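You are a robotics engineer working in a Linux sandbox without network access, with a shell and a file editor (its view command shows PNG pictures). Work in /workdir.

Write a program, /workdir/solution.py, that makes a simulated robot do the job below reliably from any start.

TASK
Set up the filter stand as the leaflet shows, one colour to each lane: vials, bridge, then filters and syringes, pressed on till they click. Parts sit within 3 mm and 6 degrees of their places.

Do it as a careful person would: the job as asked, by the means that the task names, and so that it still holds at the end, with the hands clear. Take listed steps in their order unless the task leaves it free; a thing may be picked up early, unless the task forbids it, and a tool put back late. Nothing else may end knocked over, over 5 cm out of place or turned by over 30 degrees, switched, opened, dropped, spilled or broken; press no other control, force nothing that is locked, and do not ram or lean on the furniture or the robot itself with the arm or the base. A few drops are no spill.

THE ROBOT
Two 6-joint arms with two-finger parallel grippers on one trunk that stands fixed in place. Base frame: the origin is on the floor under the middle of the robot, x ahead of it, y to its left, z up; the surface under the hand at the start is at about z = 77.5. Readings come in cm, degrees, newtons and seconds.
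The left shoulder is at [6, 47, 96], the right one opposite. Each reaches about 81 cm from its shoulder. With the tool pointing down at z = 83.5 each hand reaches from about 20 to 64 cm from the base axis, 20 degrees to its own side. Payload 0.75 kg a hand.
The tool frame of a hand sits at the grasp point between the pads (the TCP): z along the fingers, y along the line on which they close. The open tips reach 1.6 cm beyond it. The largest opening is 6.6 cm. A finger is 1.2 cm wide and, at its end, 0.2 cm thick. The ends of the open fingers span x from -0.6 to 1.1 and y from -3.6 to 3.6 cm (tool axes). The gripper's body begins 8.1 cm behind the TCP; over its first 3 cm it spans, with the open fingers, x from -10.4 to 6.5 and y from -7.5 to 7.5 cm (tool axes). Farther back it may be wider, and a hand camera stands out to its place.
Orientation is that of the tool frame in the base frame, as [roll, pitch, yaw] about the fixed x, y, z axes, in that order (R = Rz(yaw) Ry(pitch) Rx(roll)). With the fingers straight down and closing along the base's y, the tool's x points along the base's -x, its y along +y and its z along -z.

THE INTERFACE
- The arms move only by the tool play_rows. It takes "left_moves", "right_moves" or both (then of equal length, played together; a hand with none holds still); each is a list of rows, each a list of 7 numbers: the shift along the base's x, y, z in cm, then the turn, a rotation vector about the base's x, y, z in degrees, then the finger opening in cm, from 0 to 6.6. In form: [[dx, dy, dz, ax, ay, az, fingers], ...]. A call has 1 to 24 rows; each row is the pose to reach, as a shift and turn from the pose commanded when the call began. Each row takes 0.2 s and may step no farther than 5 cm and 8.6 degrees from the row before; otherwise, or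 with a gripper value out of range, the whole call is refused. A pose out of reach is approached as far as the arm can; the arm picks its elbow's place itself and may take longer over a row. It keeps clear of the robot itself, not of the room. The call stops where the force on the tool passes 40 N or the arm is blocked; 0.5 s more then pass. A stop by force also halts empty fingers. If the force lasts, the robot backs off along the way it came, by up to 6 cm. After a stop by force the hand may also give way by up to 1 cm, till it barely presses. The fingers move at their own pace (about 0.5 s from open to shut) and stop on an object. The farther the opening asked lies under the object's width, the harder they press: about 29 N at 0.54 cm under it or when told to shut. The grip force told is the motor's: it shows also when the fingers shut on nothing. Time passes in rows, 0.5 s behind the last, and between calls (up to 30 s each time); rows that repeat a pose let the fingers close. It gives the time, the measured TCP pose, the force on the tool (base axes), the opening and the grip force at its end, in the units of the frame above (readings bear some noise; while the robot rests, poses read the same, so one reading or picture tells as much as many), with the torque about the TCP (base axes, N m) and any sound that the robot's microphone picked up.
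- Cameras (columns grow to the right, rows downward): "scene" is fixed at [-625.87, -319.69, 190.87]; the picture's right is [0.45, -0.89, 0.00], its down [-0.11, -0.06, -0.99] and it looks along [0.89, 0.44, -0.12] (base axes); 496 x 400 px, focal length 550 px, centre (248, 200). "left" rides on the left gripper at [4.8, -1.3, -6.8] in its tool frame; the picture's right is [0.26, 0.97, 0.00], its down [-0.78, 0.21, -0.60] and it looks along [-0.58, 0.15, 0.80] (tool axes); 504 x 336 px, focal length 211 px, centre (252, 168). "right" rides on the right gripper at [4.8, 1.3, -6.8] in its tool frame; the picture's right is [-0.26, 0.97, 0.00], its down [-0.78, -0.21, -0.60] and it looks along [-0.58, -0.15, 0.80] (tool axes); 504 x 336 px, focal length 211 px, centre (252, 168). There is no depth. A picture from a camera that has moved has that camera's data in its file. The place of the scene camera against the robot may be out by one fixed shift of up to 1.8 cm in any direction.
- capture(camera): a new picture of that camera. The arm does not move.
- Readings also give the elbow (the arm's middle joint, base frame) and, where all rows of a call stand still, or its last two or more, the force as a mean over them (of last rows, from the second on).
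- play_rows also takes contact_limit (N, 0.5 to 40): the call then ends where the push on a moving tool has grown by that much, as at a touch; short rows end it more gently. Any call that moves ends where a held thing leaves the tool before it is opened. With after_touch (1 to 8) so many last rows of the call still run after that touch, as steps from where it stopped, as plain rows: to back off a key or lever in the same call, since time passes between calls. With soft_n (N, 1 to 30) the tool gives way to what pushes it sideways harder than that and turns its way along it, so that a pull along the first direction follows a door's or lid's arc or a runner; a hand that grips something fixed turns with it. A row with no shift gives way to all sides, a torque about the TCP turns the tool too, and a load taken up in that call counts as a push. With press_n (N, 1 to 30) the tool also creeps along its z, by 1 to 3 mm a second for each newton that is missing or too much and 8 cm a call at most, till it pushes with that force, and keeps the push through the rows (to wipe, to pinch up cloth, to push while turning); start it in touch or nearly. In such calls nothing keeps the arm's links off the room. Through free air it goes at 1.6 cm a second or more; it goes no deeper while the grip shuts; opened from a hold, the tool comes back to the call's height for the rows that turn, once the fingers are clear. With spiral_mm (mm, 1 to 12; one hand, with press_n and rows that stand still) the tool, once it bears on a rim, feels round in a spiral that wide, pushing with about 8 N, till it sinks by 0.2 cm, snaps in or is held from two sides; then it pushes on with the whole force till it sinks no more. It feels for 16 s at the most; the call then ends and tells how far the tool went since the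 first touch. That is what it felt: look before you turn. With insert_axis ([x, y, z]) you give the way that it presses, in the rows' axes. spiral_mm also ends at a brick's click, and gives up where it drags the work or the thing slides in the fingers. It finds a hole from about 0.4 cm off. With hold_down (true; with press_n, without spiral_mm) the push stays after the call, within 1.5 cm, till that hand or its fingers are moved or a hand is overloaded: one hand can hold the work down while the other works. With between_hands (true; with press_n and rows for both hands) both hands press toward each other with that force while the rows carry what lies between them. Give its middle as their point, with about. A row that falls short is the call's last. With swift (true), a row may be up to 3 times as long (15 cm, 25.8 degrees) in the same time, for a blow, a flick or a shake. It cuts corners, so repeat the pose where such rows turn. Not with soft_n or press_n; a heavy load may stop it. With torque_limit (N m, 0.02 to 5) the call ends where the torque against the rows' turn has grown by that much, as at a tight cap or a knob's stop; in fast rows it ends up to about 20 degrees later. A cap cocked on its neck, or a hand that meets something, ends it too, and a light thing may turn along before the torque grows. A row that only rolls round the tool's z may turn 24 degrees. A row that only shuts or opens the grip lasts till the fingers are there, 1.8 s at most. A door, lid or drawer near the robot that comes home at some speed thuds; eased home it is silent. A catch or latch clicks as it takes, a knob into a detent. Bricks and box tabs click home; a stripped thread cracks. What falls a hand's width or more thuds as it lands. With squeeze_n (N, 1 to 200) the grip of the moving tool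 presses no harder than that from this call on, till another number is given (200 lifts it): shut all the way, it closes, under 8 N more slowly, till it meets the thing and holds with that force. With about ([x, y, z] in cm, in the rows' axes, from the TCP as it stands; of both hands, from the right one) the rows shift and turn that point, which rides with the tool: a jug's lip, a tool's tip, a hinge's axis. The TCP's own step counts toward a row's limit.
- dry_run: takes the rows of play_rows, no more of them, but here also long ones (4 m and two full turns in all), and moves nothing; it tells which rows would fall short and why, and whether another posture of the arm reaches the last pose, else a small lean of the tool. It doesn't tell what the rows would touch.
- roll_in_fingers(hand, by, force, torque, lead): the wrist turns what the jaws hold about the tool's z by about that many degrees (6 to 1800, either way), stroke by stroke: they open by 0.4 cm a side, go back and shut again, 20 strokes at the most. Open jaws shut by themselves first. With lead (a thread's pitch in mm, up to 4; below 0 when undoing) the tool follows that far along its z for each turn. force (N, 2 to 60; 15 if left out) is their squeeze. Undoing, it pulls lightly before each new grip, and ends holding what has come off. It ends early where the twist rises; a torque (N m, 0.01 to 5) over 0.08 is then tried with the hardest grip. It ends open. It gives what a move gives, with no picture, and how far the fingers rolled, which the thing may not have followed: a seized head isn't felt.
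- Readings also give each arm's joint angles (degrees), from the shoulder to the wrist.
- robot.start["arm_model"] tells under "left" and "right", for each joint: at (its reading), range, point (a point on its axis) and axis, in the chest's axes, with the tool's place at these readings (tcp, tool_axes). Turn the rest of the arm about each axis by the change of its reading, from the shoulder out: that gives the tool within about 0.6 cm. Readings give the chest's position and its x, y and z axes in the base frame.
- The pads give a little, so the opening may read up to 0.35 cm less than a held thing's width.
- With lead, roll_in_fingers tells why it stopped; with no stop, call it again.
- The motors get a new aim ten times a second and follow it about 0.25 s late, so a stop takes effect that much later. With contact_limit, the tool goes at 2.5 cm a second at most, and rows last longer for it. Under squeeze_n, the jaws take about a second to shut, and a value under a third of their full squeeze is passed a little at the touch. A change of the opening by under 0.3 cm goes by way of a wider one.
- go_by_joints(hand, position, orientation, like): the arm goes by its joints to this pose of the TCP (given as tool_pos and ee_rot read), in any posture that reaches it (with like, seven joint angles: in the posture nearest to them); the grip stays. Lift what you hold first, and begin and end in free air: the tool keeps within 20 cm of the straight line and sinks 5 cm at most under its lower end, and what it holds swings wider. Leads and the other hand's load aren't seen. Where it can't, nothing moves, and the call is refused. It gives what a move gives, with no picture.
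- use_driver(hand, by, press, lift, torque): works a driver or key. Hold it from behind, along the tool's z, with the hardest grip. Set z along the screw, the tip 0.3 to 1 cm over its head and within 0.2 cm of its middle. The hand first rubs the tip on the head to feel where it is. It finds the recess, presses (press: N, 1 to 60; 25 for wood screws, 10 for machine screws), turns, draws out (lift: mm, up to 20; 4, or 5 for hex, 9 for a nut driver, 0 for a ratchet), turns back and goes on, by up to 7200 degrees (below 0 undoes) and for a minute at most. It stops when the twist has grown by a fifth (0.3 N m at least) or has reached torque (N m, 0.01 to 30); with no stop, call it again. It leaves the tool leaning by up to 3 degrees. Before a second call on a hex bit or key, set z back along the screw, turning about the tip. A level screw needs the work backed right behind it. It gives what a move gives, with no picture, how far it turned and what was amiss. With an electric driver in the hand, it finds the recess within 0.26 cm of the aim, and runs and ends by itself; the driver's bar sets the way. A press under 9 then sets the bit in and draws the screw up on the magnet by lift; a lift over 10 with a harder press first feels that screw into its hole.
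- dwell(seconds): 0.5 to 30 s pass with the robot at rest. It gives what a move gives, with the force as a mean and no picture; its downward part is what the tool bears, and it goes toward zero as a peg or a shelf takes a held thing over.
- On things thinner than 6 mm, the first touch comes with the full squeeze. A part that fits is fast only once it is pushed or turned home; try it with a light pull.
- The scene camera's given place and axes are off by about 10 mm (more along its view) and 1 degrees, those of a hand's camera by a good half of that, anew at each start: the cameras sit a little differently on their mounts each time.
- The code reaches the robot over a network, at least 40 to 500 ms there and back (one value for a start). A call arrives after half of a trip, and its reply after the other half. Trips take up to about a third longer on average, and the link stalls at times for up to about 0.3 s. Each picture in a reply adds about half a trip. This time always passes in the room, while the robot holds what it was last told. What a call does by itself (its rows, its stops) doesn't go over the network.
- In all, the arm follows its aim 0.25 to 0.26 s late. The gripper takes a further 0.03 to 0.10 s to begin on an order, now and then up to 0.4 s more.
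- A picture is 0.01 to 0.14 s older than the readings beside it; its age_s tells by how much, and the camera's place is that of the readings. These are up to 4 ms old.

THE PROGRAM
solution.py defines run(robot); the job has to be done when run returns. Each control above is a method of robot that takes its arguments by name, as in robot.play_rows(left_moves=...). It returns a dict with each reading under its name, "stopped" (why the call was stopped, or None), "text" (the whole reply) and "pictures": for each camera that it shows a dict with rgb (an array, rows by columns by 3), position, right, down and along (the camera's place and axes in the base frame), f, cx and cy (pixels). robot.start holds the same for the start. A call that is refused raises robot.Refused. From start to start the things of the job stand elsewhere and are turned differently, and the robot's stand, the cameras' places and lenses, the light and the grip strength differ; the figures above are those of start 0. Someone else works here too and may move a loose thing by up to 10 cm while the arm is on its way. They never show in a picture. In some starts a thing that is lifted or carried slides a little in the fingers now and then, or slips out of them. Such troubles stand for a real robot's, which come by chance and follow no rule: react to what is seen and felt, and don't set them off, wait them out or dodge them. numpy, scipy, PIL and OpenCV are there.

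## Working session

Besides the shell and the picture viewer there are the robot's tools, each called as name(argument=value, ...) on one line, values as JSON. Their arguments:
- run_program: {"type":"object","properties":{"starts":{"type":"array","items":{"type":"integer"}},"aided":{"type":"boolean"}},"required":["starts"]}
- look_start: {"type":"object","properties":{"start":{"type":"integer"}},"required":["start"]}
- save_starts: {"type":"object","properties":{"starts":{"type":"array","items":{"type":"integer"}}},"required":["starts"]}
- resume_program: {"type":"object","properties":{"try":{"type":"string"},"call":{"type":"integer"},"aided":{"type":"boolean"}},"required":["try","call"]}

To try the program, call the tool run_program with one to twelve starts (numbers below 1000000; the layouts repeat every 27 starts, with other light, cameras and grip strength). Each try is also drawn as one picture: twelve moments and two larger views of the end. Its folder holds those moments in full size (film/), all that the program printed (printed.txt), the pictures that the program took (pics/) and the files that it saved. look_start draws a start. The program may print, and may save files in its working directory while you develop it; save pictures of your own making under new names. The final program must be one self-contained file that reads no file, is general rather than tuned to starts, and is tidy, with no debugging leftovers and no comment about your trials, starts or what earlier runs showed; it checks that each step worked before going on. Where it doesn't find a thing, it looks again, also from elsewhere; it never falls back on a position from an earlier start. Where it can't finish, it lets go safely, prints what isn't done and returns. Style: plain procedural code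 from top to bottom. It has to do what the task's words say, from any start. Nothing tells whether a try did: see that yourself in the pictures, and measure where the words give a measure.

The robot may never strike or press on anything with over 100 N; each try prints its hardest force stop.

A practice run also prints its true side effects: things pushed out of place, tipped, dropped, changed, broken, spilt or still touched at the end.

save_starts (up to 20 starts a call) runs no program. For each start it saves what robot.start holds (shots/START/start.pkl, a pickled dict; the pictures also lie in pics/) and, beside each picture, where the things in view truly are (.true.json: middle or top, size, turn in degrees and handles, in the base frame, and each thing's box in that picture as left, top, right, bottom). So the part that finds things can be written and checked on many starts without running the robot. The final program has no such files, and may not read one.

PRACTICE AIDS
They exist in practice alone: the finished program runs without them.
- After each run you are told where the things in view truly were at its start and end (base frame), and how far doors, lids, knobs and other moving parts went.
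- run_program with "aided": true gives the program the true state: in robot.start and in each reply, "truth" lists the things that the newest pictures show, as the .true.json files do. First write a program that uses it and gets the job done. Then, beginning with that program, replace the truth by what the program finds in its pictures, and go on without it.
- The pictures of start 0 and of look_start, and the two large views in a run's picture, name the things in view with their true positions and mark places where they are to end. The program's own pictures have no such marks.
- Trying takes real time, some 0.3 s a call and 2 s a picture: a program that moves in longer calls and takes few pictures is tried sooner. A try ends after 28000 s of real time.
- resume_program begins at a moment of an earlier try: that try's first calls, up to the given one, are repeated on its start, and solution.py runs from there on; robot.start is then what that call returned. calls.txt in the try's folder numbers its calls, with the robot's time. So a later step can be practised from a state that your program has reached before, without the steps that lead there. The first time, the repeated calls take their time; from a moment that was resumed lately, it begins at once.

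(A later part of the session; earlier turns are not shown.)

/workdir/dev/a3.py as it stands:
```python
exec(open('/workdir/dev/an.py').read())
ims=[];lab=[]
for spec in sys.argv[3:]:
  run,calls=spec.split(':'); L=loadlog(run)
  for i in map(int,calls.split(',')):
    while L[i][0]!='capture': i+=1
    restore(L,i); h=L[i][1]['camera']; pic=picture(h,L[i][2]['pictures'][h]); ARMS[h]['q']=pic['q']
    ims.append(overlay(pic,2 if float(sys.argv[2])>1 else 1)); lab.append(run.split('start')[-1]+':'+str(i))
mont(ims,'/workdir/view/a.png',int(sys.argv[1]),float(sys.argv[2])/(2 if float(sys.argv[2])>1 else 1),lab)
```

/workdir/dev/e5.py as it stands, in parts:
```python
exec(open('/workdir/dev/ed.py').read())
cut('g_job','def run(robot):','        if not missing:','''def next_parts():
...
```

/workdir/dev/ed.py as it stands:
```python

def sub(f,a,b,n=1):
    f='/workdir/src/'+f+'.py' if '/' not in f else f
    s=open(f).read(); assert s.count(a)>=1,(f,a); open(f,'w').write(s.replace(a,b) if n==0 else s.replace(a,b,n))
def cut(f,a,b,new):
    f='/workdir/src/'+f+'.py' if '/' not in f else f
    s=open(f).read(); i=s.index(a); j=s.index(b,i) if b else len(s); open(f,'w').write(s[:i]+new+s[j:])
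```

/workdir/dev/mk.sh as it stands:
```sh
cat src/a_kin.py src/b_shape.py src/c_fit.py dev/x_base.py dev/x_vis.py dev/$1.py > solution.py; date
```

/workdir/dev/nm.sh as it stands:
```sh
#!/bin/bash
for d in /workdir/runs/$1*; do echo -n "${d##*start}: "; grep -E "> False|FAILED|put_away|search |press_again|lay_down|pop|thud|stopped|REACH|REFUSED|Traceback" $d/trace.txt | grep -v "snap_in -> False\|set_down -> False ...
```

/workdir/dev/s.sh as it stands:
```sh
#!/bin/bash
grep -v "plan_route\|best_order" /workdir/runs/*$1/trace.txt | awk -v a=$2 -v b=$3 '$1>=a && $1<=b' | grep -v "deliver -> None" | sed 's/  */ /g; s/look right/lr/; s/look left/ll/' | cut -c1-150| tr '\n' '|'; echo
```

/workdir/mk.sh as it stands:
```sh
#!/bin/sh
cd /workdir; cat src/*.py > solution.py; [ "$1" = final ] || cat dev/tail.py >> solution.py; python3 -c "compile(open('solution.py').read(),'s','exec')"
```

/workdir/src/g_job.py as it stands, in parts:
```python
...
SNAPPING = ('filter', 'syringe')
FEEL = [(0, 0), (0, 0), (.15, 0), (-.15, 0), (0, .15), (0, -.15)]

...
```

run_program(starts=[296,297,298,299,300,301,302,303,304,305,306,307])

```text
start 296: the program ran to its end; ended at 848 s after 534 calls; force stops 0; side effects: none; picture: runs/060_start296/film.png
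truly, at the start (base frame, cm): filter stand middle [59.0, 16.2, 82.5], turned 170.0 degrees; port bridge middle [37.8, 27.1, 79.3], turned -98.0 degrees; collecting vial middle [28.5, 42.5, 80.3], turned 147.0 degrees; collecting vial middle [48.4, 30.7, 80.3], turned -61.0 degrees; collecting vial middle [50.8, 40.1, 80.3], turned 97.0 degrees; collecting vial middle [30.8, 54.6, 80.3], turned 10.0 degrees; disc filter middle [44.5, -3.3, 79.9], turned -96.0 degrees; sample syringe middle [53.3, -13.3, 84.4], turned -91.0 degrees; disc filter middle [43.5, -13.6, 79.9], turned -96.0 degrees; sample syringe middle [53.3, -8.1, 84.4], turned -91.0 degrees; disc filter middle [45.1, 1.9, 79.9], turned -96.0 degrees; sample syringe middle [53.5, 2.3, 84.4], turned -91.0 degrees; disc filter middle [44.0, -8.4, 79.9], turned -96.0 degrees; sample syringe middle [53.4, -2.9, 84.4], turned -91.0 degrees; filter block middle [44.3, -5.8, 78.5], turned -96.0 degrees; syringe block middle [53.4, -5.5, 79.9], turned -91.0 degrees
truly, at the end (base frame, cm): filter stand middle [59.0, 16.2, 82.5], turned 170.0 degrees; port bridge middle [59.1, 16.2, 86.4], turned 170.0 degrees; collecting vial middle [66.4, 14.9, 81.0], turned 56.0 degrees; collecting vial middle [61.6, 15.7, 81.0], turned 152.0 degrees; collecting vial middle [56.5, 16.7, 81.0], turned 111.0 degrees; collecting vial middle [51.7, 17.5, 81.0], turned -127.0 degrees; disc filter middle [66.5, 14.9, 88.9], turned -80.0 degrees; sample syringe middle [66.5, 14.9, 95.7], turned -157.0 degrees; disc filter middle [61.6, 15.8, 88.9], turned -17.0 degrees; sample syringe middle [61.6, 15.8, 95.7], turned -150.0 degrees; disc filter middle [56.6, 16.6, 88.9], turned -67.0 degrees; sample syringe middle [56.6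, 16.6, 95.7], turned -94.0 degrees; disc filter middle [51.7, 17.5, 88.9], turned -58.0 degrees; sample syringe middle [51.7, 17.5, 95.7], turned -77.0 degrees; monitor middle [49.4, -41.6, 95.5], turned -102.0 degrees; vial tray middle [44.0, 52.0, 78.1], turned -90.0 degrees
The filter stand is set up.
calls 535 cpu 67 heard ['snap', 'snap', 'snap', 'snap', 'snap, pop', 'snap', 'snap', 'snap', 'snap', 'pop', 'snap']

start 297: the program ran to its end; ended at 598 s after 403 calls; force stops 0; side effects: none; picture: runs/060_start297/film.png
truly, at the start (base frame, cm): filter stand middle [59.4, 15.6, 82.5], turned 9.0 degrees; port bridge middle [27.5, 21.3, 79.3], turned 100.0 degrees; collecting vial middle [28.6, 42.9, 80.3], turned 114.0 degrees; collecting vial middle [36.0, 28.6, 80.3], turned -139.0 degrees; collecting vial middle [50.9, 30.3, 80.3], turned -89.0 degrees; collecting vial middle [31.6, 52.0, 80.3], turned -123.0 degrees; disc filter middle [32.7, -4.7, 79.9], turned -69.0 degrees; sample syringe middle [47.1, -16.1, 84.4], turned -112.0 degrees; disc filter middle [36.3, -14.4, 79.9], turned -69.0 degrees; sample syringe middle [49.1, -11.3, 84.4], turned -112.0 degrees; disc filter middle [30.9, 0.2, 79.9], turned -69.0 degrees; sample syringe middle [52.9, -1.6, 84.4], turned -112.0 degrees; disc filter middle [34.5, -9.5, 79.9], turned -69.0 degrees; sample syringe middle [51.0, -6.4, 84.4], turned -112.0 degrees; filter block middle [33.6, -7.1, 78.5], turned -69.0 degrees; syringe block middle [50.0, -8.9, 79.9], turned -112.0 degrees
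truly, at the end (base frame, cm): filter stand middle [59.4, 15.6, 82.5], turned 9.0 degrees; port bridge middle [59.4, 15.6, 86.4], turned 9.0 degrees; collecting vial middle [52.0, 14.4, 81.0], turned -104.0 degrees; collecting vial middle [56.9, 15.2, 81.0], turned 50.0 degrees; collecting vial middle [61.9, 16.0, 81.0], turned 15.0 degrees; collecting vial middle [66.7, 16.8, 81.0], turned -37.0 degrees; disc filter middle [52.0, 14.4, 88.9], turned 1.0 degrees; sample syringe middle [52.0, 14.4, 95.7], turned -26.0 degrees; disc filter middle [56.9, 15.2, 88.9], turned -56.0 degrees; sample syringe middle [56.9, 15.2, 95.7], turned -98.0 degrees; disc filter middle [61.8, 16.0, 88.9], turned -71.0 degrees; sample syringe middle [61.8, 16.0, 95.7], turned -121.0 degrees; disc filter middle [66.8, 16.8, 88.9], turned 17.0 degrees; sample syringe middle [66.8, 16.8, 95.7], turned -138.0 degrees; monitor middle [49.4, -41.6, 95.5], turned -102.0 degrees; filter block middle [33.6, -7.1, 78.5], turned -70.0 degrees
The filter stand is set up.
calls 404 cpu 41 heard ['snap', 'snap', 'snap', 'snap', 'snap', 'snap', 'snap', 'snap']

start 298: the program ran to its end; ended at 907 s after 445 calls; force stops 0; side effects: none; picture: runs/060_start298/film.png
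truly, at the start (base frame, cm): filter stand middle [52.9, -1.4, 82.5], turned -89.0 degrees; port bridge middle [40.9, -3.4, 79.3], turned 91.0 degrees; collecting vial middle [37.9, 39.5, 80.3], turned 170.0 degrees; collecting vial middle [63.8, 10.1, 80.3], turned -159.0 degrees; collecting vial middle [34.5, 2.4, 80.3], turned 142.0 degrees; monitor middle [54.4, -66.6, 95.5], turned -102.0 degrees; vial tray middle [49.0, 27.0, 78.1], turned -90.0 degrees
truly, at the end (base frame, cm): filter stand middle [52.9, -1.4, 82.5], turned -89.0 degrees; port bridge middle [52.9, -1.5, 86.4], turned -89.0 degrees; collecting vial middle [52.8, 1.1, 81.0], turned -1.0 degrees; collecting vial middle [52.9, -3.9, 81.0], turned -115.0 degrees; collecting vial middle [53.1, -8.9, 81.0], turned 177.0 degrees; disc filter middle [52.7, 6.0, 88.9], turned 31.0 degrees; sample syringe middle [52.7, 6.0, 95.7], turned -57.0 degrees; disc filter middle [52.9, 1.0, 88.9], turned 23.0 degrees; sample syringe middle [52.9, 1.0, 95.7], turned -65.0 degrees; disc filter middle [53.0, -4.0, 88.9], turned 23.0 degrees; sample syringe middle [53.0, -4.0, 95.7], turned -169.0 degrees; disc filter middle [53.1, -9.0, 88.9], turned -17.0 degrees; sample syringe middle [53.1, -9.0, 95.7], turned -121.0 degrees; filter block middle [41.3, -30.6, 78.5], turned -109.0 degrees; vial tray middle [49.0, 27.0, 78.1], turned -90.0 degrees
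The filter stand is set up.
calls 446 cpu 53 heard ['snap', 'snap', 'snap', 'snap', 'snap', 'snap', 'snap', 'snap', 'pop', 'snap']

start 299: the program ran to its end; ended at 750 s after 401 calls; force stops 0; side effects: none; picture: runs/060_start299/film.png
truly, at the start (base frame, cm): filter stand middle [57.7, 2.1, 82.5], turned -68.0 degrees; port bridge middle [34.5, 16.3, 79.3], turned 90.0 degrees; collecting vial middle [45.2, 12.2, 80.3], turned 6.0 degrees; collecting vial middle [46.9, 40.3, 80.3], turned -107.0 degrees; collecting vial middle [65.5, 31.7, 80.3], turned 91.0 degrees; collecting vial middle [64.9, 19.7, 80.3], turned 113.0 degrees; disc filter middle [41.0, -26.7, 79.9], turned -108.0 degrees; sample syringe middle [59.4, -36.5, 84.4], turned -73.0 degrees; disc filter middle [37.7, -36.5, 79.9], turned -108.0 degrees; sample syringe middle [57.9, -31.5, 84.4], turned -73.0 degrees; disc filter middle [42.6, -21.7, 79.9], turned -108.0 degrees; sample syringe middle [54.9, -21.6, 84.4], turned -73.0 degrees; disc filter middle [39.4, -31.6, 79.9], turned -108.0 degrees; sample syringe middle [56.4, -26.5, 84.4], turned -73.0 degrees; filter block middle [40.2, -29.1, 78.5], turned -108.0 degrees; syringe block middle [57.2, -29.0, 79.9], turned -73.0 degrees
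truly, at the end (base frame, cm): filter stand middle [57.7, 2.1, 82.5], turned -68.0 degrees; port bridge middle [57.7, 2.1, 86.4], turned -68.0 degrees; collecting vial middle [56.7, 4.5, 81.0], turned 93.0 degrees; collecting vial middle [58.6, -0.2, 81.0], turned 35.0 degrees; collecting vial middle [60.5, -4.8, 81.0], turned 130.0 degrees; sample syringe middle [54.9, 9.1, 95.7], turned -33.0 degrees; disc filter middle [56.7, 4.5, 88.9], turned 166.0 degrees; sample syringe middle [56.7, 4.5, 95.7], turned -37.0 degrees; disc filter middle [58.6, -0.2, 88.9], turned -20.0 degrees; sample syringe middle [58.6, -0.2, 95.7], turned 15.0 degrees; disc filter middle [60.5, -4.8, 88.9], turned -4.0 degrees; sample syringe middle [60.5, -4.8, 95.7], turned 39.0 degrees; filter block middle [40.1, -29.2, 78.5], turned -108.0 degrees; vial tray middle [49.0, 27.0, 78.1], turned -90.0 degrees
The filter stand is set up.
calls 402 cpu 56 heard ['snap', 'snap', 'snap', 'snap', 'snap', 'snap', 'snap', 'snap']

start 300: the program ran to its end; ended at 701 s after 407 calls; force stops 0; side effects: none; picture: runs/060_start300/film.png
truly, at the start (base frame, cm): filter stand middle [45.8, 24.5, 82.5], turned -111.0 degrees; port bridge middle [29.1, 36.9, 79.3], turned 105.0 degrees; collecting vial middle [45.0, 63.1, 80.3], turned -80.0 degrees; collecting vial middle [60.3, 33.6, 80.3], turned -176.0 degrees; collecting vial middle [45.7, 43.4, 80.3], turned 140.0 degrees; monitor middle [49.4, -41.7, 95.5], turned -102.0 degrees; vial tray middle [44.0, 52.0, 78.1], turned -90.0 degrees; filter leaflet middle [75.0, 49.0, 90.8], turned -87.0 degrees
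truly, at the end (base frame, cm): filter stand middle [45.8, 24.5, 82.5], turned -111.0 degrees; port bridge middle [45.7, 24.5, 86.4], turned -110.0 degrees; disc filter middle [48.4, 31.5, 88.9], turned 14.0 degrees; sample syringe middle [48.4, 31.5, 95.7], turned -175.0 degrees; disc filter middle [46.6, 26.8, 88.9], turned -177.0 degrees; sample syringe middle [46.6, 26.8, 95.7], turned 177.0 degrees; disc filter middle [44.9, 22.1, 88.9], turned 54.0 degrees; sample syringe middle [44.9, 22.1, 95.7], turned -143.0 degrees; monitor middle [49.4, -41.7, 95.5], turned -102.0 degrees; filter block middle [35.4, -4.1, 78.5], turned -63.0 degrees; vial tray middle [44.0, 52.0, 78.1], turned -90.0 degrees
The filter stand is set up.
calls 408 cpu 37 heard ['snap', 'snap', 'snap', 'snap', 'snap', 'snap, pop', 'snap', 'snap', 'snap']

start 301: the program ran to its end; ended at 673 s after 417 calls; force stops 0; side effects: none; picture: runs/060_start301/film.png
truly, at the start (base frame, cm): filter stand middle [51.0, 7.9, 82.5], turned 101.0 degrees; port bridge middle [37.7, -0.4, 79.3], turned 92.0 degrees; collecting vial middle [69.6, 35.4, 80.3], turned -106.0 degrees; monitor middle [59.4, -61.6, 95.5], turned -102.0 degrees; vial tray middle [54.0, 32.0, 78.1], turned -90.0 degrees
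truly, at the end (base frame, cm): filter stand middle [51.0, 7.9, 82.5], turned 101.0 degrees; port bridge middle [51.0, 7.9, 86.4], turned 101.0 degrees; collecting vial middle [52.4, 0.6, 81.0], turned 51.0 degrees; collecting vial middle [51.4, 5.4, 81.0], turned -112.0 degrees; disc filter middle [52.4, 0.6, 88.9], turned 10.0 degrees; sample syringe middle [52.4, 0.6, 95.7], turned 50.0 degrees; disc filter middle [51.4, 5.5, 88.9], turned 34.0 degrees; sample syringe middle [51.4, 5.5, 95.7], turned 41.0 degrees; sample syringe middle [50.5, 10.4, 95.7], turned -7.0 degrees; sample syringe middle [49.6, 15.3, 95.7], turned -31.0 degrees; filter block middle [46.0, -26.1, 78.5], turned -79.0 degrees; vial tray middle [54.0, 32.0, 78.1], turned -90.0 degrees
The filter stand is set up.
calls 418 cpu 51 heard ['snap', 'snap', 'snap', 'snap', 'snap', 'snap', 'snap', 'snap']

start 302: the program ran to its end; ended at 679 s after 413 calls; force stops 0; side effects: none; picture: runs/060_start302/film.png
truly, at the start (base frame, cm): filter stand middle [45.5, -2.0, 82.5], turned -97.0 degrees; port bridge middle [32.3, -7.4, 79.3], turned -90.0 degrees; collecting vial middle [56.7, 24.0, 80.3], turned -174.0 degrees; collecting vial middle [34.7, 14.3, 80.3], turned -115.0 degrees; disc filter middle [37.8, -32.5, 79.9], turned -127.0 degrees; disc filter middle [31.6, -40.9, 79.9], turned -127.0 degrees; sample syringe middle [53.0, -40.7, 84.4], turned -97.0 degrees; disc filter middle [40.9, -28.4, 79.9], turned -127.0 degrees; sample syringe middle [54.3, -30.4, 84.4], turned -97.0 degrees; disc filter middle [34.7, -36.7, 79.9], turned -127.0 degrees; sample syringe middle [53.6, -35.5, 84.4], turned -97.0 degrees; vial tray middle [44.0, 22.0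, 78.1], turned -90.0 degrees; filter block middle [36.2, -34.6, 78.5], turned -127.0 degrees
truly, at the end (base frame, cm): filter stand middle [45.5, -2.0, 82.5], turned -97.0 degrees; port bridge middle [45.5, -2.0, 86.4], turned -97.0 degrees; collecting vial middle [45.8, 0.4, 81.0], turned -3.0 degrees; collecting vial middle [45.2, -4.6, 81.0], turned 69.0 degrees; collecting vial middle [44.6, -9.5, 81.0], turned -95.0 degrees; sample syringe middle [46.4, 5.4, 95.7], turned -58.0 degrees; disc filter middle [45.8, 0.5, 88.9], turned 28.0 degrees; sample syringe middle [45.8, 0.5, 95.7], turned -70.0 degrees; disc filter middle [45.2, -4.5, 88.9], turned -164.0 degrees; sample syringe middle [45.2, -4.5, 95.7], turned 83.0 degrees; disc filter middle [44.6, -9.5, 88.9], turned -172.0 degrees; sample syringe middle [44.6, -9.5, 95.7], turned 117.0 degrees; filter block middle [36.2, -34.6, 78.5], turned -127.0 degrees; syringe block middle [53.3, -38.1, 79.9], turned -97.0 degrees
The filter stand is set up.
calls 414 cpu 49 heard ['snap', 'snap', 'snap', 'snap', 'snap', 'pop', 'snap', 'snap', 'snap', 'snap']

start 303: the program ran to its end; ended at 714 s after 459 calls; force stops 0; side effects: none; picture: runs/060_start303/film.png
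truly, at the start (base frame, cm): filter stand middle [58.2, 19.0, 82.5], turned -111.0 degrees; port bridge middle [43.0, 16.8, 79.3], turned -94.0 degrees; collecting vial middle [33.0, 16.4, 80.3], turned -30.0 degrees; collecting vial middle [30.5, 46.9, 80.3], turned 57.0 degrees; collecting vial middle [41.8, 45.9, 80.3], turned 58.0 degrees; monitor middle [54.5, -47.0, 95.5], turned -103.0 degrees; filter block middle [37.1, -9.7, 78.5], turned -71.0 degrees; vial tray middle [56.2, 50.1, 78.1], turned -124.0 degrees
truly, at the end (base frame, cm): filter stand middle [58.2, 19.0, 82.5], turned -111.0 degrees; port bridge middle [58.1, 19.0, 86.4], turned -111.0 degrees; collecting vial middle [57.2, 16.7, 81.0], turned -130.0 degrees; collecting vial middle [55.4, 12.0, 81.0], turned -138.0 degrees; disc filter middle [60.9, 26.0, 88.9], turned 21.0 degrees; sample syringe middle [60.9, 26.0, 95.7], turned -98.0 degrees; disc filter middle [59.0, 21.4, 88.9], turned -107.0 degrees; sample syringe middle [59.0, 21.4, 95.7], turned -74.0 degrees; disc filter middle [57.2, 16.7, 88.9], turned 61.0 degrees; sample syringe middle [57.2, 16.7, 95.7], turned -50.0 degrees; disc filter middle [55.4, 12.0, 88.9], turned -75.0 degrees; sample syringe middle [55.4, 12.0, 95.7], turned 6.0 degrees; monitor middle [54.5, -47.0, 95.5], turned -103.0 degrees; filter block middle [37.0, -9.6, 78.5], turned -71.0 degrees
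The filter stand is set up.
calls 460 cpu 49 heard ['snap', 'snap', 'snap', 'snap', 'snap', 'snap', 'snap', 'snap']

start 304: the program ran to its end; ended at 691 s after 427 calls; force stops 0; side effects: none; picture: runs/060_start304/film.png
truly, at the start (base frame, cm): filter stand middle [55.0, 3.0, 82.5], turned 128.0 degrees; port bridge middle [39.7, -0.4, 79.3], turned -90.0 degrees; collecting vial middle [57.9, 30.6, 80.7], turned -50.0 degrees; collecting vial middle [32.6, 13.0, 80.3], turned -165.0 degrees; collecting vial middle [31.7, 21.6, 80.3], turned -139.0 degrees; collecting vial middle [40.1, 32.7, 80.3], turned 46.0 degrees; disc filter middle [39.3, -27.7, 79.9], turned -72.0 degrees; sample syringe middle [71.7, -35.6, 84.4], turned -64.0 degrees; disc filter middle [42.5, -37.6, 79.9], turned -72.0 degrees; sample syringe middle [69.4, -30.9, 84.4], turned -64.0 degrees; disc filter middle [37.7, -22.8, 79.9], turned -72.0 degrees; sample syringe middle [65.0, -21.5, 84.4], turned -64.0 degrees; disc filter middle [40.9, -32.7, 79.9], turned -72.0 degrees; sample syringe middle [67.2, -26.2, 84.4], turned -64.0 degrees; filter block middle [40.1, -30.2, 78.5], turned -72.0 degrees; monitor middle [54.4, -66.6, 95.5], turned -102.0 degrees
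truly, at the end (base frame, cm): filter stand middle [55.0, 3.0, 82.5], turned 128.0 degrees; port bridge middle [54.9, 3.0, 86.4], turned 128.0 degrees; collecting vial middle [59.5, -2.9, 81.0], turned 2.0 degrees; collecting vial middle [56.5, 1.1, 81.0], turned -33.0 degrees; collecting vial middle [53.4, 4.9, 81.0], turned -6.0 degrees; collecting vial middle [50.4, 8.9, 81.0], turned 136.0 degrees; disc filter middle [59.5, -2.9, 88.9], turned -172.0 degrees; sample syringe middle [59.5, -2.9, 95.7], turned 20.0 degrees; disc filter middle [56.4, 1.0, 88.9], turned 73.0 degrees; sample syringe middle [56.4, 1.0, 95.7], turned 20.0 degrees; disc filter middle [53.4, 5.0, 88.9], turned -173.0 degrees; sample syringe middle [53.4, 5.0, 95.7], turned 6.0 degrees; disc filter middle [50.3, 8.9, 88.9], turned 92.0 degrees; sample syringe middle [50.3, 8.9, 95.7], turned -25.0 degrees; filter block middle [40.0, -30.2, 78.5], turned -72.0 degrees
The filter stand is set up.
calls 428 cpu 44 heard ['snap', 'snap', 'snap', 'snap', 'snap', 'snap', 'snap', 'snap']

start 305: the program ran to its end; ended at 712 s after 438 calls; force stops 0; side effects: none; picture: runs/060_start305/film.png
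truly, at the start (base frame, cm): filter stand middle [50.7, -8.7, 82.5], turned -94.0 degrees; port bridge middle [28.9, -12.5, 79.3], turned 108.0 degrees; collecting vial middle [34.1, 11.0, 80.3], turned -168.0 degrees; collecting vial middle [27.1, 6.1, 80.3], turned 54.0 degrees; collecting vial middle [44.7, 13.3, 80.7], turned 164.0 degrees; collecting vial middle [59.7, 10.2, 80.3], turned 177.0 degrees; disc filter middle [42.5, -38.5, 79.9], turned -101.0 degrees; sample syringe middle [61.3, -47.6, 84.4], turned -74.0 degrees; disc filter middle [40.4, -48.7, 79.9], turned -101.0 degrees; sample syringe middle [59.8, -42.6, 84.4], turned -74.0 degrees; disc filter middle [43.5, -33.4, 79.9], turned -101.0 degrees; sample syringe middle [56.9, -32.6, 84.4], turned -74.0 degrees; disc filter middle [41.4, -43.6, 79.9], turned -101.0 degrees; sample syringe middle [58.4, -37.6, 84.4], turned -74.0 degrees; filter block middle [41.9, -41.1, 78.5], turned -101.0 degrees; vial tray middle [44.0, 17.0, 78.1], turned -90.0 degrees
truly, at the end (base frame, cm): filter stand middle [50.7, -8.7, 82.5], turned -94.0 degrees; port bridge middle [50.6, -8.8, 86.4], turned -94.0 degrees; collecting vial middle [51.3, -1.2, 81.0], turned 165.0 degrees; collecting vial middle [50.8, -6.3, 81.0], turned 27.0 degrees; collecting vial middle [50.5, -11.3, 81.0], turned 137.0 degrees; collecting vial middle [50.0, -16.3, 81.0], turned 150.0 degrees; disc filter middle [51.2, -1.3, 88.9], turned 176.0 degrees; sample syringe middle [51.2, -1.3, 95.7], turned 11.0 degrees; disc filter middle [50.8, -6.3, 88.9], turned 32.0 degrees; sample syringe middle [50.8, -6.3, 95.7], turned -21.0 degrees; disc filter middle [50.4, -11.3, 88.9], turned -1.0 degrees; sample syringe middle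 [50.4, -11.3, 95.7], turned 26.0 degrees; disc filter middle [50.0, -16.3, 88.9], turned -16.0 degrees; sample syringe middle [50.0, -16.3, 95.7], turned 67.0 degrees; filter block middle [41.8, -41.1, 78.5], turned -101.0 degrees; vial tray middle [44.0, 17.0, 78.1], turned -90.0 degrees
The filter stand is set up.
calls 439 cpu 54 heard ['snap', 'snap', 'snap', 'snap', 'snap, pop', 'snap', 'snap', 'snap', 'snap, pop', 'snap']

start 306: the program ran to its end; ended at 649 s after 416 calls; force stops 0; side effects: none; picture: runs/060_start306/film.png
truly, at the start (base frame, cm): filter stand middle [47.9, 22.9, 82.5], turned -91.0 degrees; port bridge middle [31.9, 20.1, 79.3], turned 75.0 degrees; collecting vial middle [67.7, 24.9, 80.3], turned 155.0 degrees; collecting vial middle [57.3, 34.5, 80.3], turned 7.0 degrees; collecting vial middle [32.5, 53.7, 80.3], turned -85.0 degrees; collecting vial middle [33.7, 63.5, 80.3], turned -50.0 degrees; disc filter middle [32.9, -4.2, 79.9], turned -105.0 degrees; sample syringe middle [48.5, -12.2, 84.4], turned -94.0 degrees; disc filter middle [30.2, -14.2, 79.9], turned -105.0 degrees; sample syringe middle [48.9, -7.0, 84.4], turned -94.0 degrees; disc filter middle [34.2, 0.9, 79.9], turned -105.0 degrees; sample syringe middle [49.7, 3.4, 84.4], turned -94.0 degrees; disc filter middle [31.5, -9.2, 79.9], turned -105.0 degrees; sample syringe middle [49.3, -1.8, 84.4], turned -94.0 degrees; filter block middle [32.2, -6.7, 78.5], turned -105.0 degrees; syringe block middle [49.1, -4.4, 79.9], turned -94.0 degrees
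truly, at the end (base frame, cm): filter stand middle [47.9, 22.9, 82.5], turned -91.0 degrees; port bridge middle [47.9, 22.9, 86.4], turned -91.0 degrees; collecting vial middle [47.9, 25.5, 81.0], turned 69.0 degrees; collecting vial middle [47.9, 20.4, 81.0], turned 123.0 degrees; collecting vial middle [47.7, 15.4, 81.0], turned 95.0 degrees; disc filter middle [48.0, 30.4, 88.9], turned -56.0 degrees; sample syringe middle [48.0, 30.4, 95.7], turned -166.0 degrees; disc filter middle [47.9, 25.4, 88.9], turned 56.0 degrees; sample syringe middle [47.9, 25.4, 95.7], turned 170.0 degrees; disc filter middle [47.8, 20.4, 88.9], turned -8.0 degrees; sample syringe middle [47.8, 20.4, 95.7], turned -21.0 degrees; disc filter middle [47.8, 15.4, 88.9], turned -80.0 degrees; sample syringe middle [47.8, 15.4, 95.7], turned 9.0 degrees; monitor middle [49.4, -41.6, 95.5], turned -102.0 degrees; filter block middle [32.1, -6.6, 78.5], turned -105.0 degrees; vial tray middle [44.0, 52.0, 78.1], turned -90.0 degrees
The filter stand is set up.
calls 417 cpu 45 heard ['snap', 'snap', 'snap', 'snap', 'snap, pop', 'snap', 'snap', 'snap', 'snap']

start 307: the program ran to its end; ended at 656 s after 417 calls; force stops 0; side effects: none; picture: runs/060_start307/film.png
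truly, at the start (base frame, cm): filter stand middle [45.9, 26.4, 82.5], turned -93.0 degrees; port bridge middle [32.2, 15.9, 79.3], turned 92.0 degrees; collecting vial middle [29.0, 54.8, 80.3], turned 176.0 degrees; collecting vial middle [58.3, 29.7, 80.3], turned -114.0 degrees; collecting vial middle [55.6, 44.9, 80.3], turned 108.0 degrees; disc filter middle [41.8, -3.1, 79.9], turned -102.0 degrees; disc filter middle [39.7, -13.3, 79.9], turned -102.0 degrees; disc filter middle [42.9, 2.0, 79.9], turned -102.0 degrees; disc filter middle [40.8, -8.2, 79.9], turned -102.0 degrees; monitor middle [48.8, -42.6, 95.5], turned -108.0 degrees; filter block middle [41.3, -5.7, 78.5], turned -102.0 degrees
truly, at the end (base frame, cm): filter stand middle [45.9, 26.4, 82.5], turned -93.0 degrees; port bridge middle [45.8, 26.5, 86.4], turned -93.0 degrees; collecting vial middle [46.0, 29.0, 81.0], turned 30.0 degrees; collecting vial middle [45.7, 24.0, 81.0], turned 44.0 degrees; collecting vial middle [45.6, 18.9, 81.0], turned 97.0 degrees; disc filter middle [46.2, 34.0, 88.9], turned -127.0 degrees; sample syringe middle [46.2, 34.0, 95.7], turned -154.0 degrees; disc filter middle [46.0, 29.0, 88.9], turned -159.0 degrees; sample syringe middle [46.0, 29.0, 95.7], turned -168.0 degrees; disc filter middle [45.7, 24.0, 88.9], turned 57.0 degrees; sample syringe middle [45.7, 24.0, 95.7], turned -120.0 degrees; disc filter middle [45.5, 19.0, 88.9], turned -86.0 degrees; sample syringe middle [45.5, 19.0, 95.7], turned 0.0 degrees; monitor middle [48.8, -42.6, 95.5], turned -108.0 degrees; filter block middle [41.3, -5.6, 78.5], turned -102.0 degrees
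The filter stand is set up.
calls 418 cpu 45 heard ['snap', 'snap', 'snap', 'snap', 'snap', 'snap', 'snap', 'snap']
```

```bash
cd /workdir && cat dev/q6.out; dev/nm.sh 060
```

```text
055_start294 [41. 20.] ['1', '0', '0', '1', '1', '0', '0', '0', '1', '0']
055_start293 [32. -2.] ['1', '0', '3', '3', '0', '0', '0', '0', '3', '0']
055_start292 [32.  5.] ['7', '5', '6', '4', '7', '12', '7', '7', '3', '7']
055_start291 [31. 23.] ['0', '0', '0', '0', '0', '0', '0', '0', '0']
055_start290 [28.  2.] ['0', '0', '0', '0', '0', '0', '0', '0', '0', '0']
055_start289 [40. -3.] ['2', '2', '2', '3', '3', '3', '2', '2', '3', '2']
055_start288 [32. 41.] ['0', '0', '0', '0', '0', '0', '0', '0', '0', '0']
055_start286 [43. -4.] ['6', '4', '8', '4', '4', '5', '5', '3', '4', '12']
055_start285 [39.  3.] ['2', '2', '2', '2', '2', '2', '2', '11', '4', '2']
055_start284 [34. -3.] ['4', '4', '4', '4', '4', '4', '4', '4', '4', '4']
055_start283 [ 38. -13.] ['2', '2', '2', '2', '2', '5', '2', '2', '2', '2']
054_start260 [36. 24.] ['0', '0', '0', '1', '0', '0', '7', '0', '1', '0']
054_start253 [32. 16.] ['0', '0', '21', '0', '0', '0', '0', '0', '0', '0']
054_start250 [41. -0.] ['11', '11', '11', '11', '11', '11', '11', '11', '11', '11']
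054_start248 [33. -7.] ['2', '4', '0', '6', '7', '0', '0', '0', '0', '0']
054_start246 [29. 37.] ['0', '0', '0', '0', '0', '0', '0', '0', '0', '0']
054_start244 [41. -3.] ['13', '13', '13', '13', '13', '13', '13', '13', '13', '13']
054_start243 [27. 21.] ['1', '2', '2', '2', '1', '1', '1', '2', '2', '1']
050_start281 [ 32. -12.] ['4', '4', '4', '4', '3', '4', '3', '3', '3', '3']
050_start279 [32. 20.] ['0', '0', '0', '0', '0', '0', '0', '0', '0', '0']
050_start278 [ 28. -13.] ['0', '0', '0', '0', '0', '0', '0', '0', '0', '0']
050_start276 [43. 17.] ['10', '10', '10', '10', '10', '10', '10', '10', '10', '10']
050_start274 [37.  0.] ['0', '0', '0', '0', '0', '0', '0', '0', '0', '0']
050_start272 [34. 17.] ['3', '3', '3', '4', '3', '3', '3', '5', '3', '3']
296: 316  snap, pop |319 press_again green filter|370 lower right red syringe 0.35 -> False|450 lower left yellow syringe 1.27 -> False|469 lower left yellow syringe 1.27 -> False|488 lower left yellow syringe 1.27 -> False|516  pop |518 press_again yellow filter|
297: 
298: 168 take -> False|431  pop |433 press_again green filter|
299: 
300: 336  snap, pop |339 press_again blue filter|
301: 
302: 307  pop |309 press_again green filter|
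303: 163 lower left bridge 0.35 -> False|
304: 
305: 320  snap, pop |323 press_again green filter|420  snap, pop |423 press_again red filter|
306: 309  snap, pop |312 press_again green filter|
307: 
```

```bash
cd /workdir && dev/s.sh 060_start296 435 534; python3 dev/an.py 060_start296 446-515 2>&1 | cut -c1-140
```

```text
436 ll yellow syringe -> ys sb|443 take -> True|443 fit_part left yellow syringe|446 ll stand -> b rf yf rs ys bs sb|449 ll yellow syringe -> rs ys gs|450 snap_in left yellow syringe 0.67|450 lower left yellow syringe 1.27 -> False|463 snap_in -> False|465 ll stand -> b rf yf rs ys bs sb|468 ll yellow syringe -> rs ys gs|469 snap_in left yellow syringe 0.67|469 lower left yellow syringe 1.27 -> False|480 snap_in -> False|482 ll stand -> b rf yf rs ys bs sb|485 ll yellow syringe -> rs ys gs|487 ll yellow syringe -> rs ys gs|488 snap_in left yellow syringe 0.67|488 lower left yellow syringe 1.27 -> False|499 snap_in -> False|501 ll stand -> b rf yf rs ys bs sb|504 ll yellow syringe -> rs ys gs|505 snap_in left yellow syringe 0.67|505 lower left yellow syringe 1.27|515 !! play_rows None snap |515 lower -> True|515 snap_in -> True|516 !! play_rows None pop |517 fit_part -> True|517 ll yellow syringe -> rf rs ys gs bs|518 press_again yellow filter|519 ll stand -> b rf yf gf rs ys gs bs sb|521 ll yellow filter -> b rf yf gf rs ys|523 ll yellow filter -> b rf yf gf rs ys|530 !! play_rows None snap |532 press_again -> None|
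446 l 1 dq [0. 0. 0. 0. 0. 0.] F [-6. 1. 2.] op 1.47 | est [-7.32 7.63 2.89] tilt 1.3 
447 capture
448 l 15 dq [ 7.05 19.01 -34.07 -3.78 -1.69 17.11] F [-6. 2. 1.] op 1.47 | est [0.02 0.01 2.66] tilt 1.1 
449 l 5 dq [-0.14 0.7 1.44 0.72 -0.22 -1.9 ] F [2. -1. 2.] op 1.47 | est [-0.15 0.13 1.24] tilt 0.7 
450 capture
451 l 3 dq [0.01 0.14 0.35 0.18 -0.34 -0.48] F [3. 0. 4.] op 1.47 | est [-0.14 0.15 0.98] tilt 0.7 
452 l 3 dq [0.03 0.03 -0.46 -0.01 -0.02 0.28] F [-12. 2. -2.] op 1.47 | est [-0.03 0.08 1.22] tilt 0.9 
453 l 3 dq [0.01 -0. -0.04 -0.01 0.01 0.07] F [-2. 1. -0.] op 1.47 | est [-0.03 0.07 1.25] tilt 0.9 
454 l 3 dq [0.16 0.01 -0.04 0.01 -0.15 -0.02] F [1. 1. -2.] op 1.47 | est [-0.04 -0.08 1.26] tilt 1.0 
455 l 3 dq [-0.07 0.07 -0.86 -0.12 0.22 0.23] F [-12. 1. -2.] op 1.47 | est [0.17 -0.05 1.67] tilt 1.5 
456 l 3 dq [-0.02 -0.12 0.48 -0. -0.08 -0.21] F [8. -1. 1.] op 1.47 | est [0.08 0. 1.51] tilt 1.3 
457 l 4 dq [0.01 0.68 -0.2 -0.11 0.11 0.1 ] F [-2. 1. 3.] op 1.47 | est [0.03 0.01 0.87] tilt 0.8 
458 l 3 dq [0.01 0.11 0.08 0.06 -0.07 -0.25] F [-9. 2. 3.] op 1.47 | est [0.04 -0. 0.71] tilt 0.8 
459 l 3 dq [-0.02 0.08 -0.02 0.22 0.04 0.01] F [-7. 2. 4.] op 1.47 | est [0.03 -0.04 0.71] tilt 0.7 
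460 l 3 dq [0. 0.03 0.07 0.25 -0.07 0.05] F [-12. 4. 5.] op 1.47 | est [0.03 -0.08 0.71] tilt 0.6 
461 l 3 dq [-0.02 0.19 -0.28 0.06 0.17 0.15] F [-14. 3. 6.] op 1.47 | est [0.04 -0.11 0.7 ] tilt 0.6 
462 l 3 dq [-0. 0.08 -0.06 0.12 -0.05 0.2 ] F [-5. 1. 8.] op 1.47 | est [0.05 -0.13 0.69] tilt 0.6 
463 l 3 dq [-0. 0.02 0.03 0.12 -0. -0.08] F [0. 1. 10.] op 1.47 | est [0.05 -0.16 0.68] tilt 0.6 
464 l 4 dq [-0.02 -1.43 -0.15 -1.11 0.34 2.05] F [0. -0. -6.] op 1.47 | est [-0.11 0.04 2. ] tilt 0.1 
465 l 15 dq [-6.83 -19.52 34.41 3.72 1.68 -18.19] F [2. -1. 4.] op 1.46 | est [-7.71 7.58 2.78] tilt 1.0 
466 capture
467 l 15 dq [ 6.79 18.79 -34.54 -3.85 -1.61 17.69] F [-7. 1. 2.] op 1.46 | est [0.06 0.1 2.77] tilt 1.3 
468 l 5 dq [0.03 0.69 1.64 0.83 -0.72 -2.09] F [3. -0. 3.] op 1.46 | est [-0.05 0.07 1.26] tilt 1.1 
469 capture
470 l 3 dq [-0. 0.51 -0.1 -0. 0.06 0.16] F [-12. 2. 1.] op 1.46 | est [-0.12 0.09 0.78] tilt 0.5 
471 l 3 dq [-0.02 0.14 -1.22 -0.12 0.26 0.55] F [-12. 2. -2.] op 1.46 | est [0.13 0.03 1.35] tilt 1.0 
472 l 3 dq [0.06 -0.16 1.07 0.06 -0.15 -0.33] F [12. -1. 1.] op 1.46 | est [-0.16 0.05 0.88] tilt 0.5 
473 l 3 dq [0.03 -0.01 -0.57 -0.16 -0.04 0.17] F [-4. 1. -2.] op 1.47 | est [0.01 0.01 1.19] tilt 0.9 
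474 l 3 dq [-0.01 0.28 0.11 0.33 -0.07 -0.42] F [-10. 2. 1.] op 1.47 | est [0.03 -0.03 0.92] tilt 0.9 
475 l 3 dq [0.01 0.23 -0.05 -0.05 -0.03 0.11] F [-18. 4. 2.] op 1.47 | est [0.02 -0.03 0.69] tilt 0.6 
476 l 3 dq [-0.01 0.07 -0.12 -0.03 0.12 0.05] F [1. 0. 4.] op 1.47 | est [0.01 -0.03 0.68] tilt 0.6 
477 l 3 dq [-0.01 -0.03 0.24 0.39 -0.1 -0.31] F [1. 0. 4.] op 1.47 | est [0.01 -0.08 0.69] tilt 0.7 
478 l 3 dq [-0.01 0.17 -0.29 -0.06 0.17 0.34] F [-15. 3. 4.] op 1.47 | est [-0. -0.09 0.67] tilt 0.5 
479 l 3 dq [-0.01 0.01 0.04 0.12 0.01 -0.09] F [-1. -0. 7.] op 1.47 | est [-0. -0.11 0.66] tilt 0.5 
480 l 3 dq [0.03 -0.08 0.17 0.05 -0.15 -0.09] F [-4. 1. 8.] op 1.47 | est [-0. -0.12 0.65] tilt 0.5 
481 l 4 dq [-0.21 -0.47 -1.87 -1.5 1.15 3.02] F [-1. -0. -5.] op 1.47 | est [0.01 0.19 1.87] tilt 0.3 
482 l 17 dq [-6.73 -19.96 35.23 3.78 1.25 -18.4 ] F [0. 0. 3.] op 1.46 | est [-7.67 7.68 2.68] tilt 0.8 
483 capture
484 l 15 dq [ 6.81 18.46 -33.94 -3.48 -1.84 17.3 ] F [-15. 4. 1.] op 1.46 | est [0.02 0.16 2.79] tilt 1.2 
485 l 5 dq [0.01 1.27 0.62 0.33 -0.18 -1.32] F [-8. 3. 3.] op 1.46 | est [-0.09 0.16 1.14] tilt 0.7 
486 capture
487 l 2 dq [-0. -0.17 0.46 0.43 -0.27 -0.59] F [17. -4. -3.] op 1.46 | est [-0.06 0.16 1.15] tilt 0.8 
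488 capture
489 l 3 dq [-0.03 -0.01 -0.48 0.19 0.02 -0.14] F [-9. 2. -4.] op 1.46 | est [0.13 0.09 1.53] tilt 1.4 
490 l 3 dq [0.06 -0.02 -0.19 -0.17 -0. 0.32] F [-6. 2. -3.] op 1.46 | est [0.13 0.05 1.61] tilt 1.3 
491 l 3 dq [0.02 -0.07 -0.05 0.09 -0.09 0. ] F [-1. 0. -2.] op 1.46 | est [0.17 0.01 1.74] tilt 1.4 
492 l 4 dq [-0.01 0.21 0.04 -0.04 -0.05 -0.07] F [-19. 4. 1.] op 1.46 | est [0.17 0.03 1.48] tilt 1.3 
493 l 4 dq [-0.01 0.51 -0.04 -0.09 -0. -0.13] F [-15. 2. 1.] op 1.46 | est [0.15 0.07 0.93] tilt 1.0 
494 l 3 dq [0.02 0.31 -0.2 0.13 0.05 -0.19] F [-4. 0. 2.] op 1.46 | est [0.18 0. 0.76] tilt 1.0 
495 l 3 dq [-0.01 0.25 -0.35 0.06 0.11 0.5 ] F [-18. 4. 3.] op 1.46 | est [0.19 -0.03 0.71] tilt 0.6 
496 l 3 dq [-0.03 -0.03 0.13 0.15 -0.08 -0.09] F [-14. 2. 3.] op 1.46 | est [0.2 -0.03 0.7 ] tilt 0.6 
497 l 3 dq [-0.02 0.06 -0.04 0.1 0.1 -0.2 ] F [-4. 1. 6.] op 1.46 | est [0.2 -0.04 0.7 ] tilt 0.7 
498 l 3 dq [0.01 0.02 -0.04 -0.01 0.01 0.11] F [-1. 1. 7.] op 1.46 | est [0.19 -0.05 0.7 ] tilt 0.6 
499 l 3 dq [-0.01 0.04 0.07 0.25 -0.08 -0.06] F [-12. 3. 7.] op 1.46 | est [0.21 -0.08 0.69] tilt 0.7 
500 l 4 dq [-0.02 -1.18 -0.88 -1.83 0.91 2.7 ] F [1. -1. -5.] op 1.46 | est [-0.03 0.19 1.97] tilt 0.5 
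501 l 15 dq [-6.82 -19.81 35.42 4.55 1.32 -18.7 ] F [2. 0. 4.] op 1.46 | est [-7.73 7.62 2.72] tilt 0.8 
502 capture
503 l 15 dq [ 6.76 19.02 -35.06 -3.79 -1.64 17.83] F [-10. 2. 2.] op 1.46 | est [0.14 0.14 2.8 ] tilt 1.2 
504 l 5 dq [0.05 0.47 1.55 0.33 -0.65 -2.11] F [3. 1. 4.] op 1.46 | est [0.05 0.19 1.42] tilt 1.4 
505 capture
506 l 3 dq [0.05 -0.01 0.83 0.52 0.09 -0.14] F [9. -1. 0.] op 1.46 | est [-0.27 0.11 1.12] tilt 0.6 
507 l 3 dq [0.14 0.05 -0.08 0.01 -0.13 0.04] F [-6. 2. -2.] op 1.46 | est [-0.28 -0.03 1.11] tilt 0.6 
508 l 3 dq [-0.05 0.09 -1.24 -0.24 0.26 0.46] F [-12. 1. -2.] op 1.46 | est [0.01 -0.04 1.7 ] tilt 1.2 
509 l 3 dq [0. -0.13 0.32 0.07 -0.15 -0.16] F [9. -2. 1.] op 1.46 | est [-0.02 -0.03 1.67] tilt 1.2 
510 l 4 dq [0. 0.71 -0.02 -0.03 0.03 -0.34] F [2. 0. 4.] op 1.46 | est [-0.05 -0.01 0.91] tilt 0.9 
511 l 3 dq [-0. 0.04 0. 0. 0.03 0.24] F [5. -1. 0.] op 1.46 | est [-0.09 -0.01 0.87] tilt 0.6 
512 l 3 dq [0.01 0.27 -0.12 -0.07 0.08 0.13] F [-7. 2. 3.] op 1.46 | est [-0.13 -0.01 0.63] tilt 0.4 
513 l 3 dq [-0.01 0.02 0.13 0.16 -0.1 -0.1 ] F [-9. 2. 4.] op 1.46 | est [-0.12 -0.03 0.58] tilt 0.3 
514 l 3 dq [-0.01 0.37 0.09 0.04 -0.06 -0.06] F [-4. 1. 3.] op 1.46 | est [-0.15 -0.01 0.13] tilt 0.2 
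515 l 3 dq [-0.04 0.22 -0.19 0.2 0.16 -0.05] F [-7. 4. 4.] op 1.46 | est [-0.14 -0.03 0.08] tilt 0.2 snap
```

```bash
cd /workdir && python3 dev/a3.py 2 1.5 060_start296:446,450,469,488 2>&1 | tail -3
```

```text
(no output)
```

View /workdir/view/a.png

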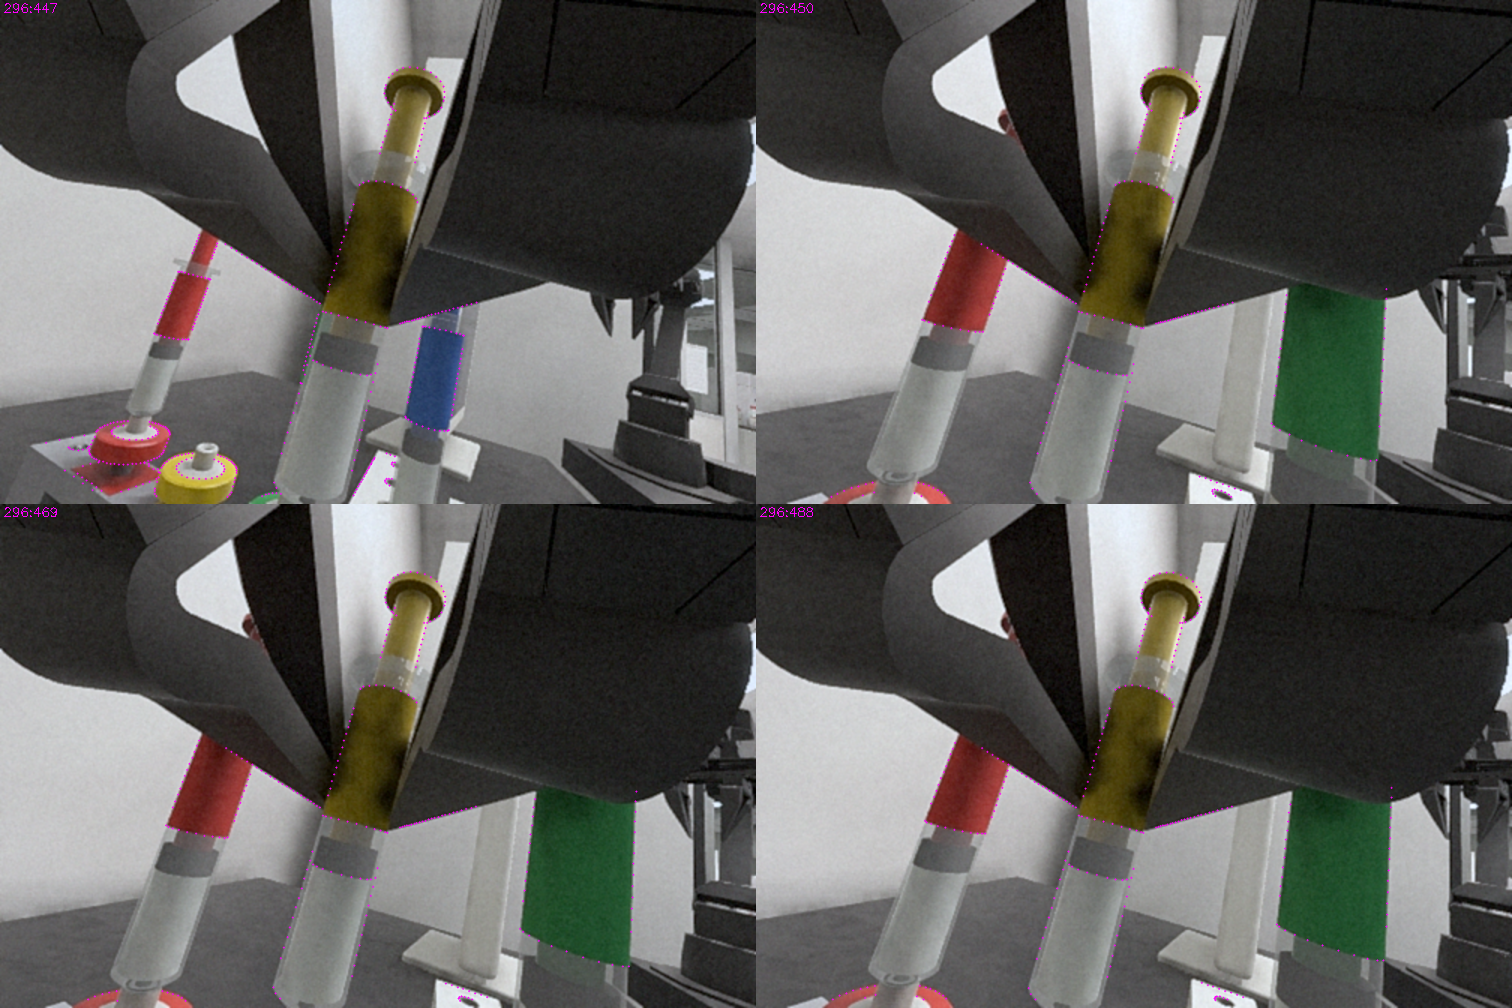

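```bash
cd /workdir && python3 - <<'E'
exec(open('/workdir/dev/ed.py').read())
sub('g_job',"FEEL = [(0, 0), (0, 0), (.15, 0), (-.15, 0), (0, .15), (0, -.15)]","FEEL = [(0, 0), (0, 0), (.15, 0), (-.15, 0), (0, .15), (0, -.15), (.2, .2), (-.2, -.2), (.2, -.2), (-.2, .2)]")
E
./mk.sh; cp -r src dev/src_061
```

```text
(no output)
```

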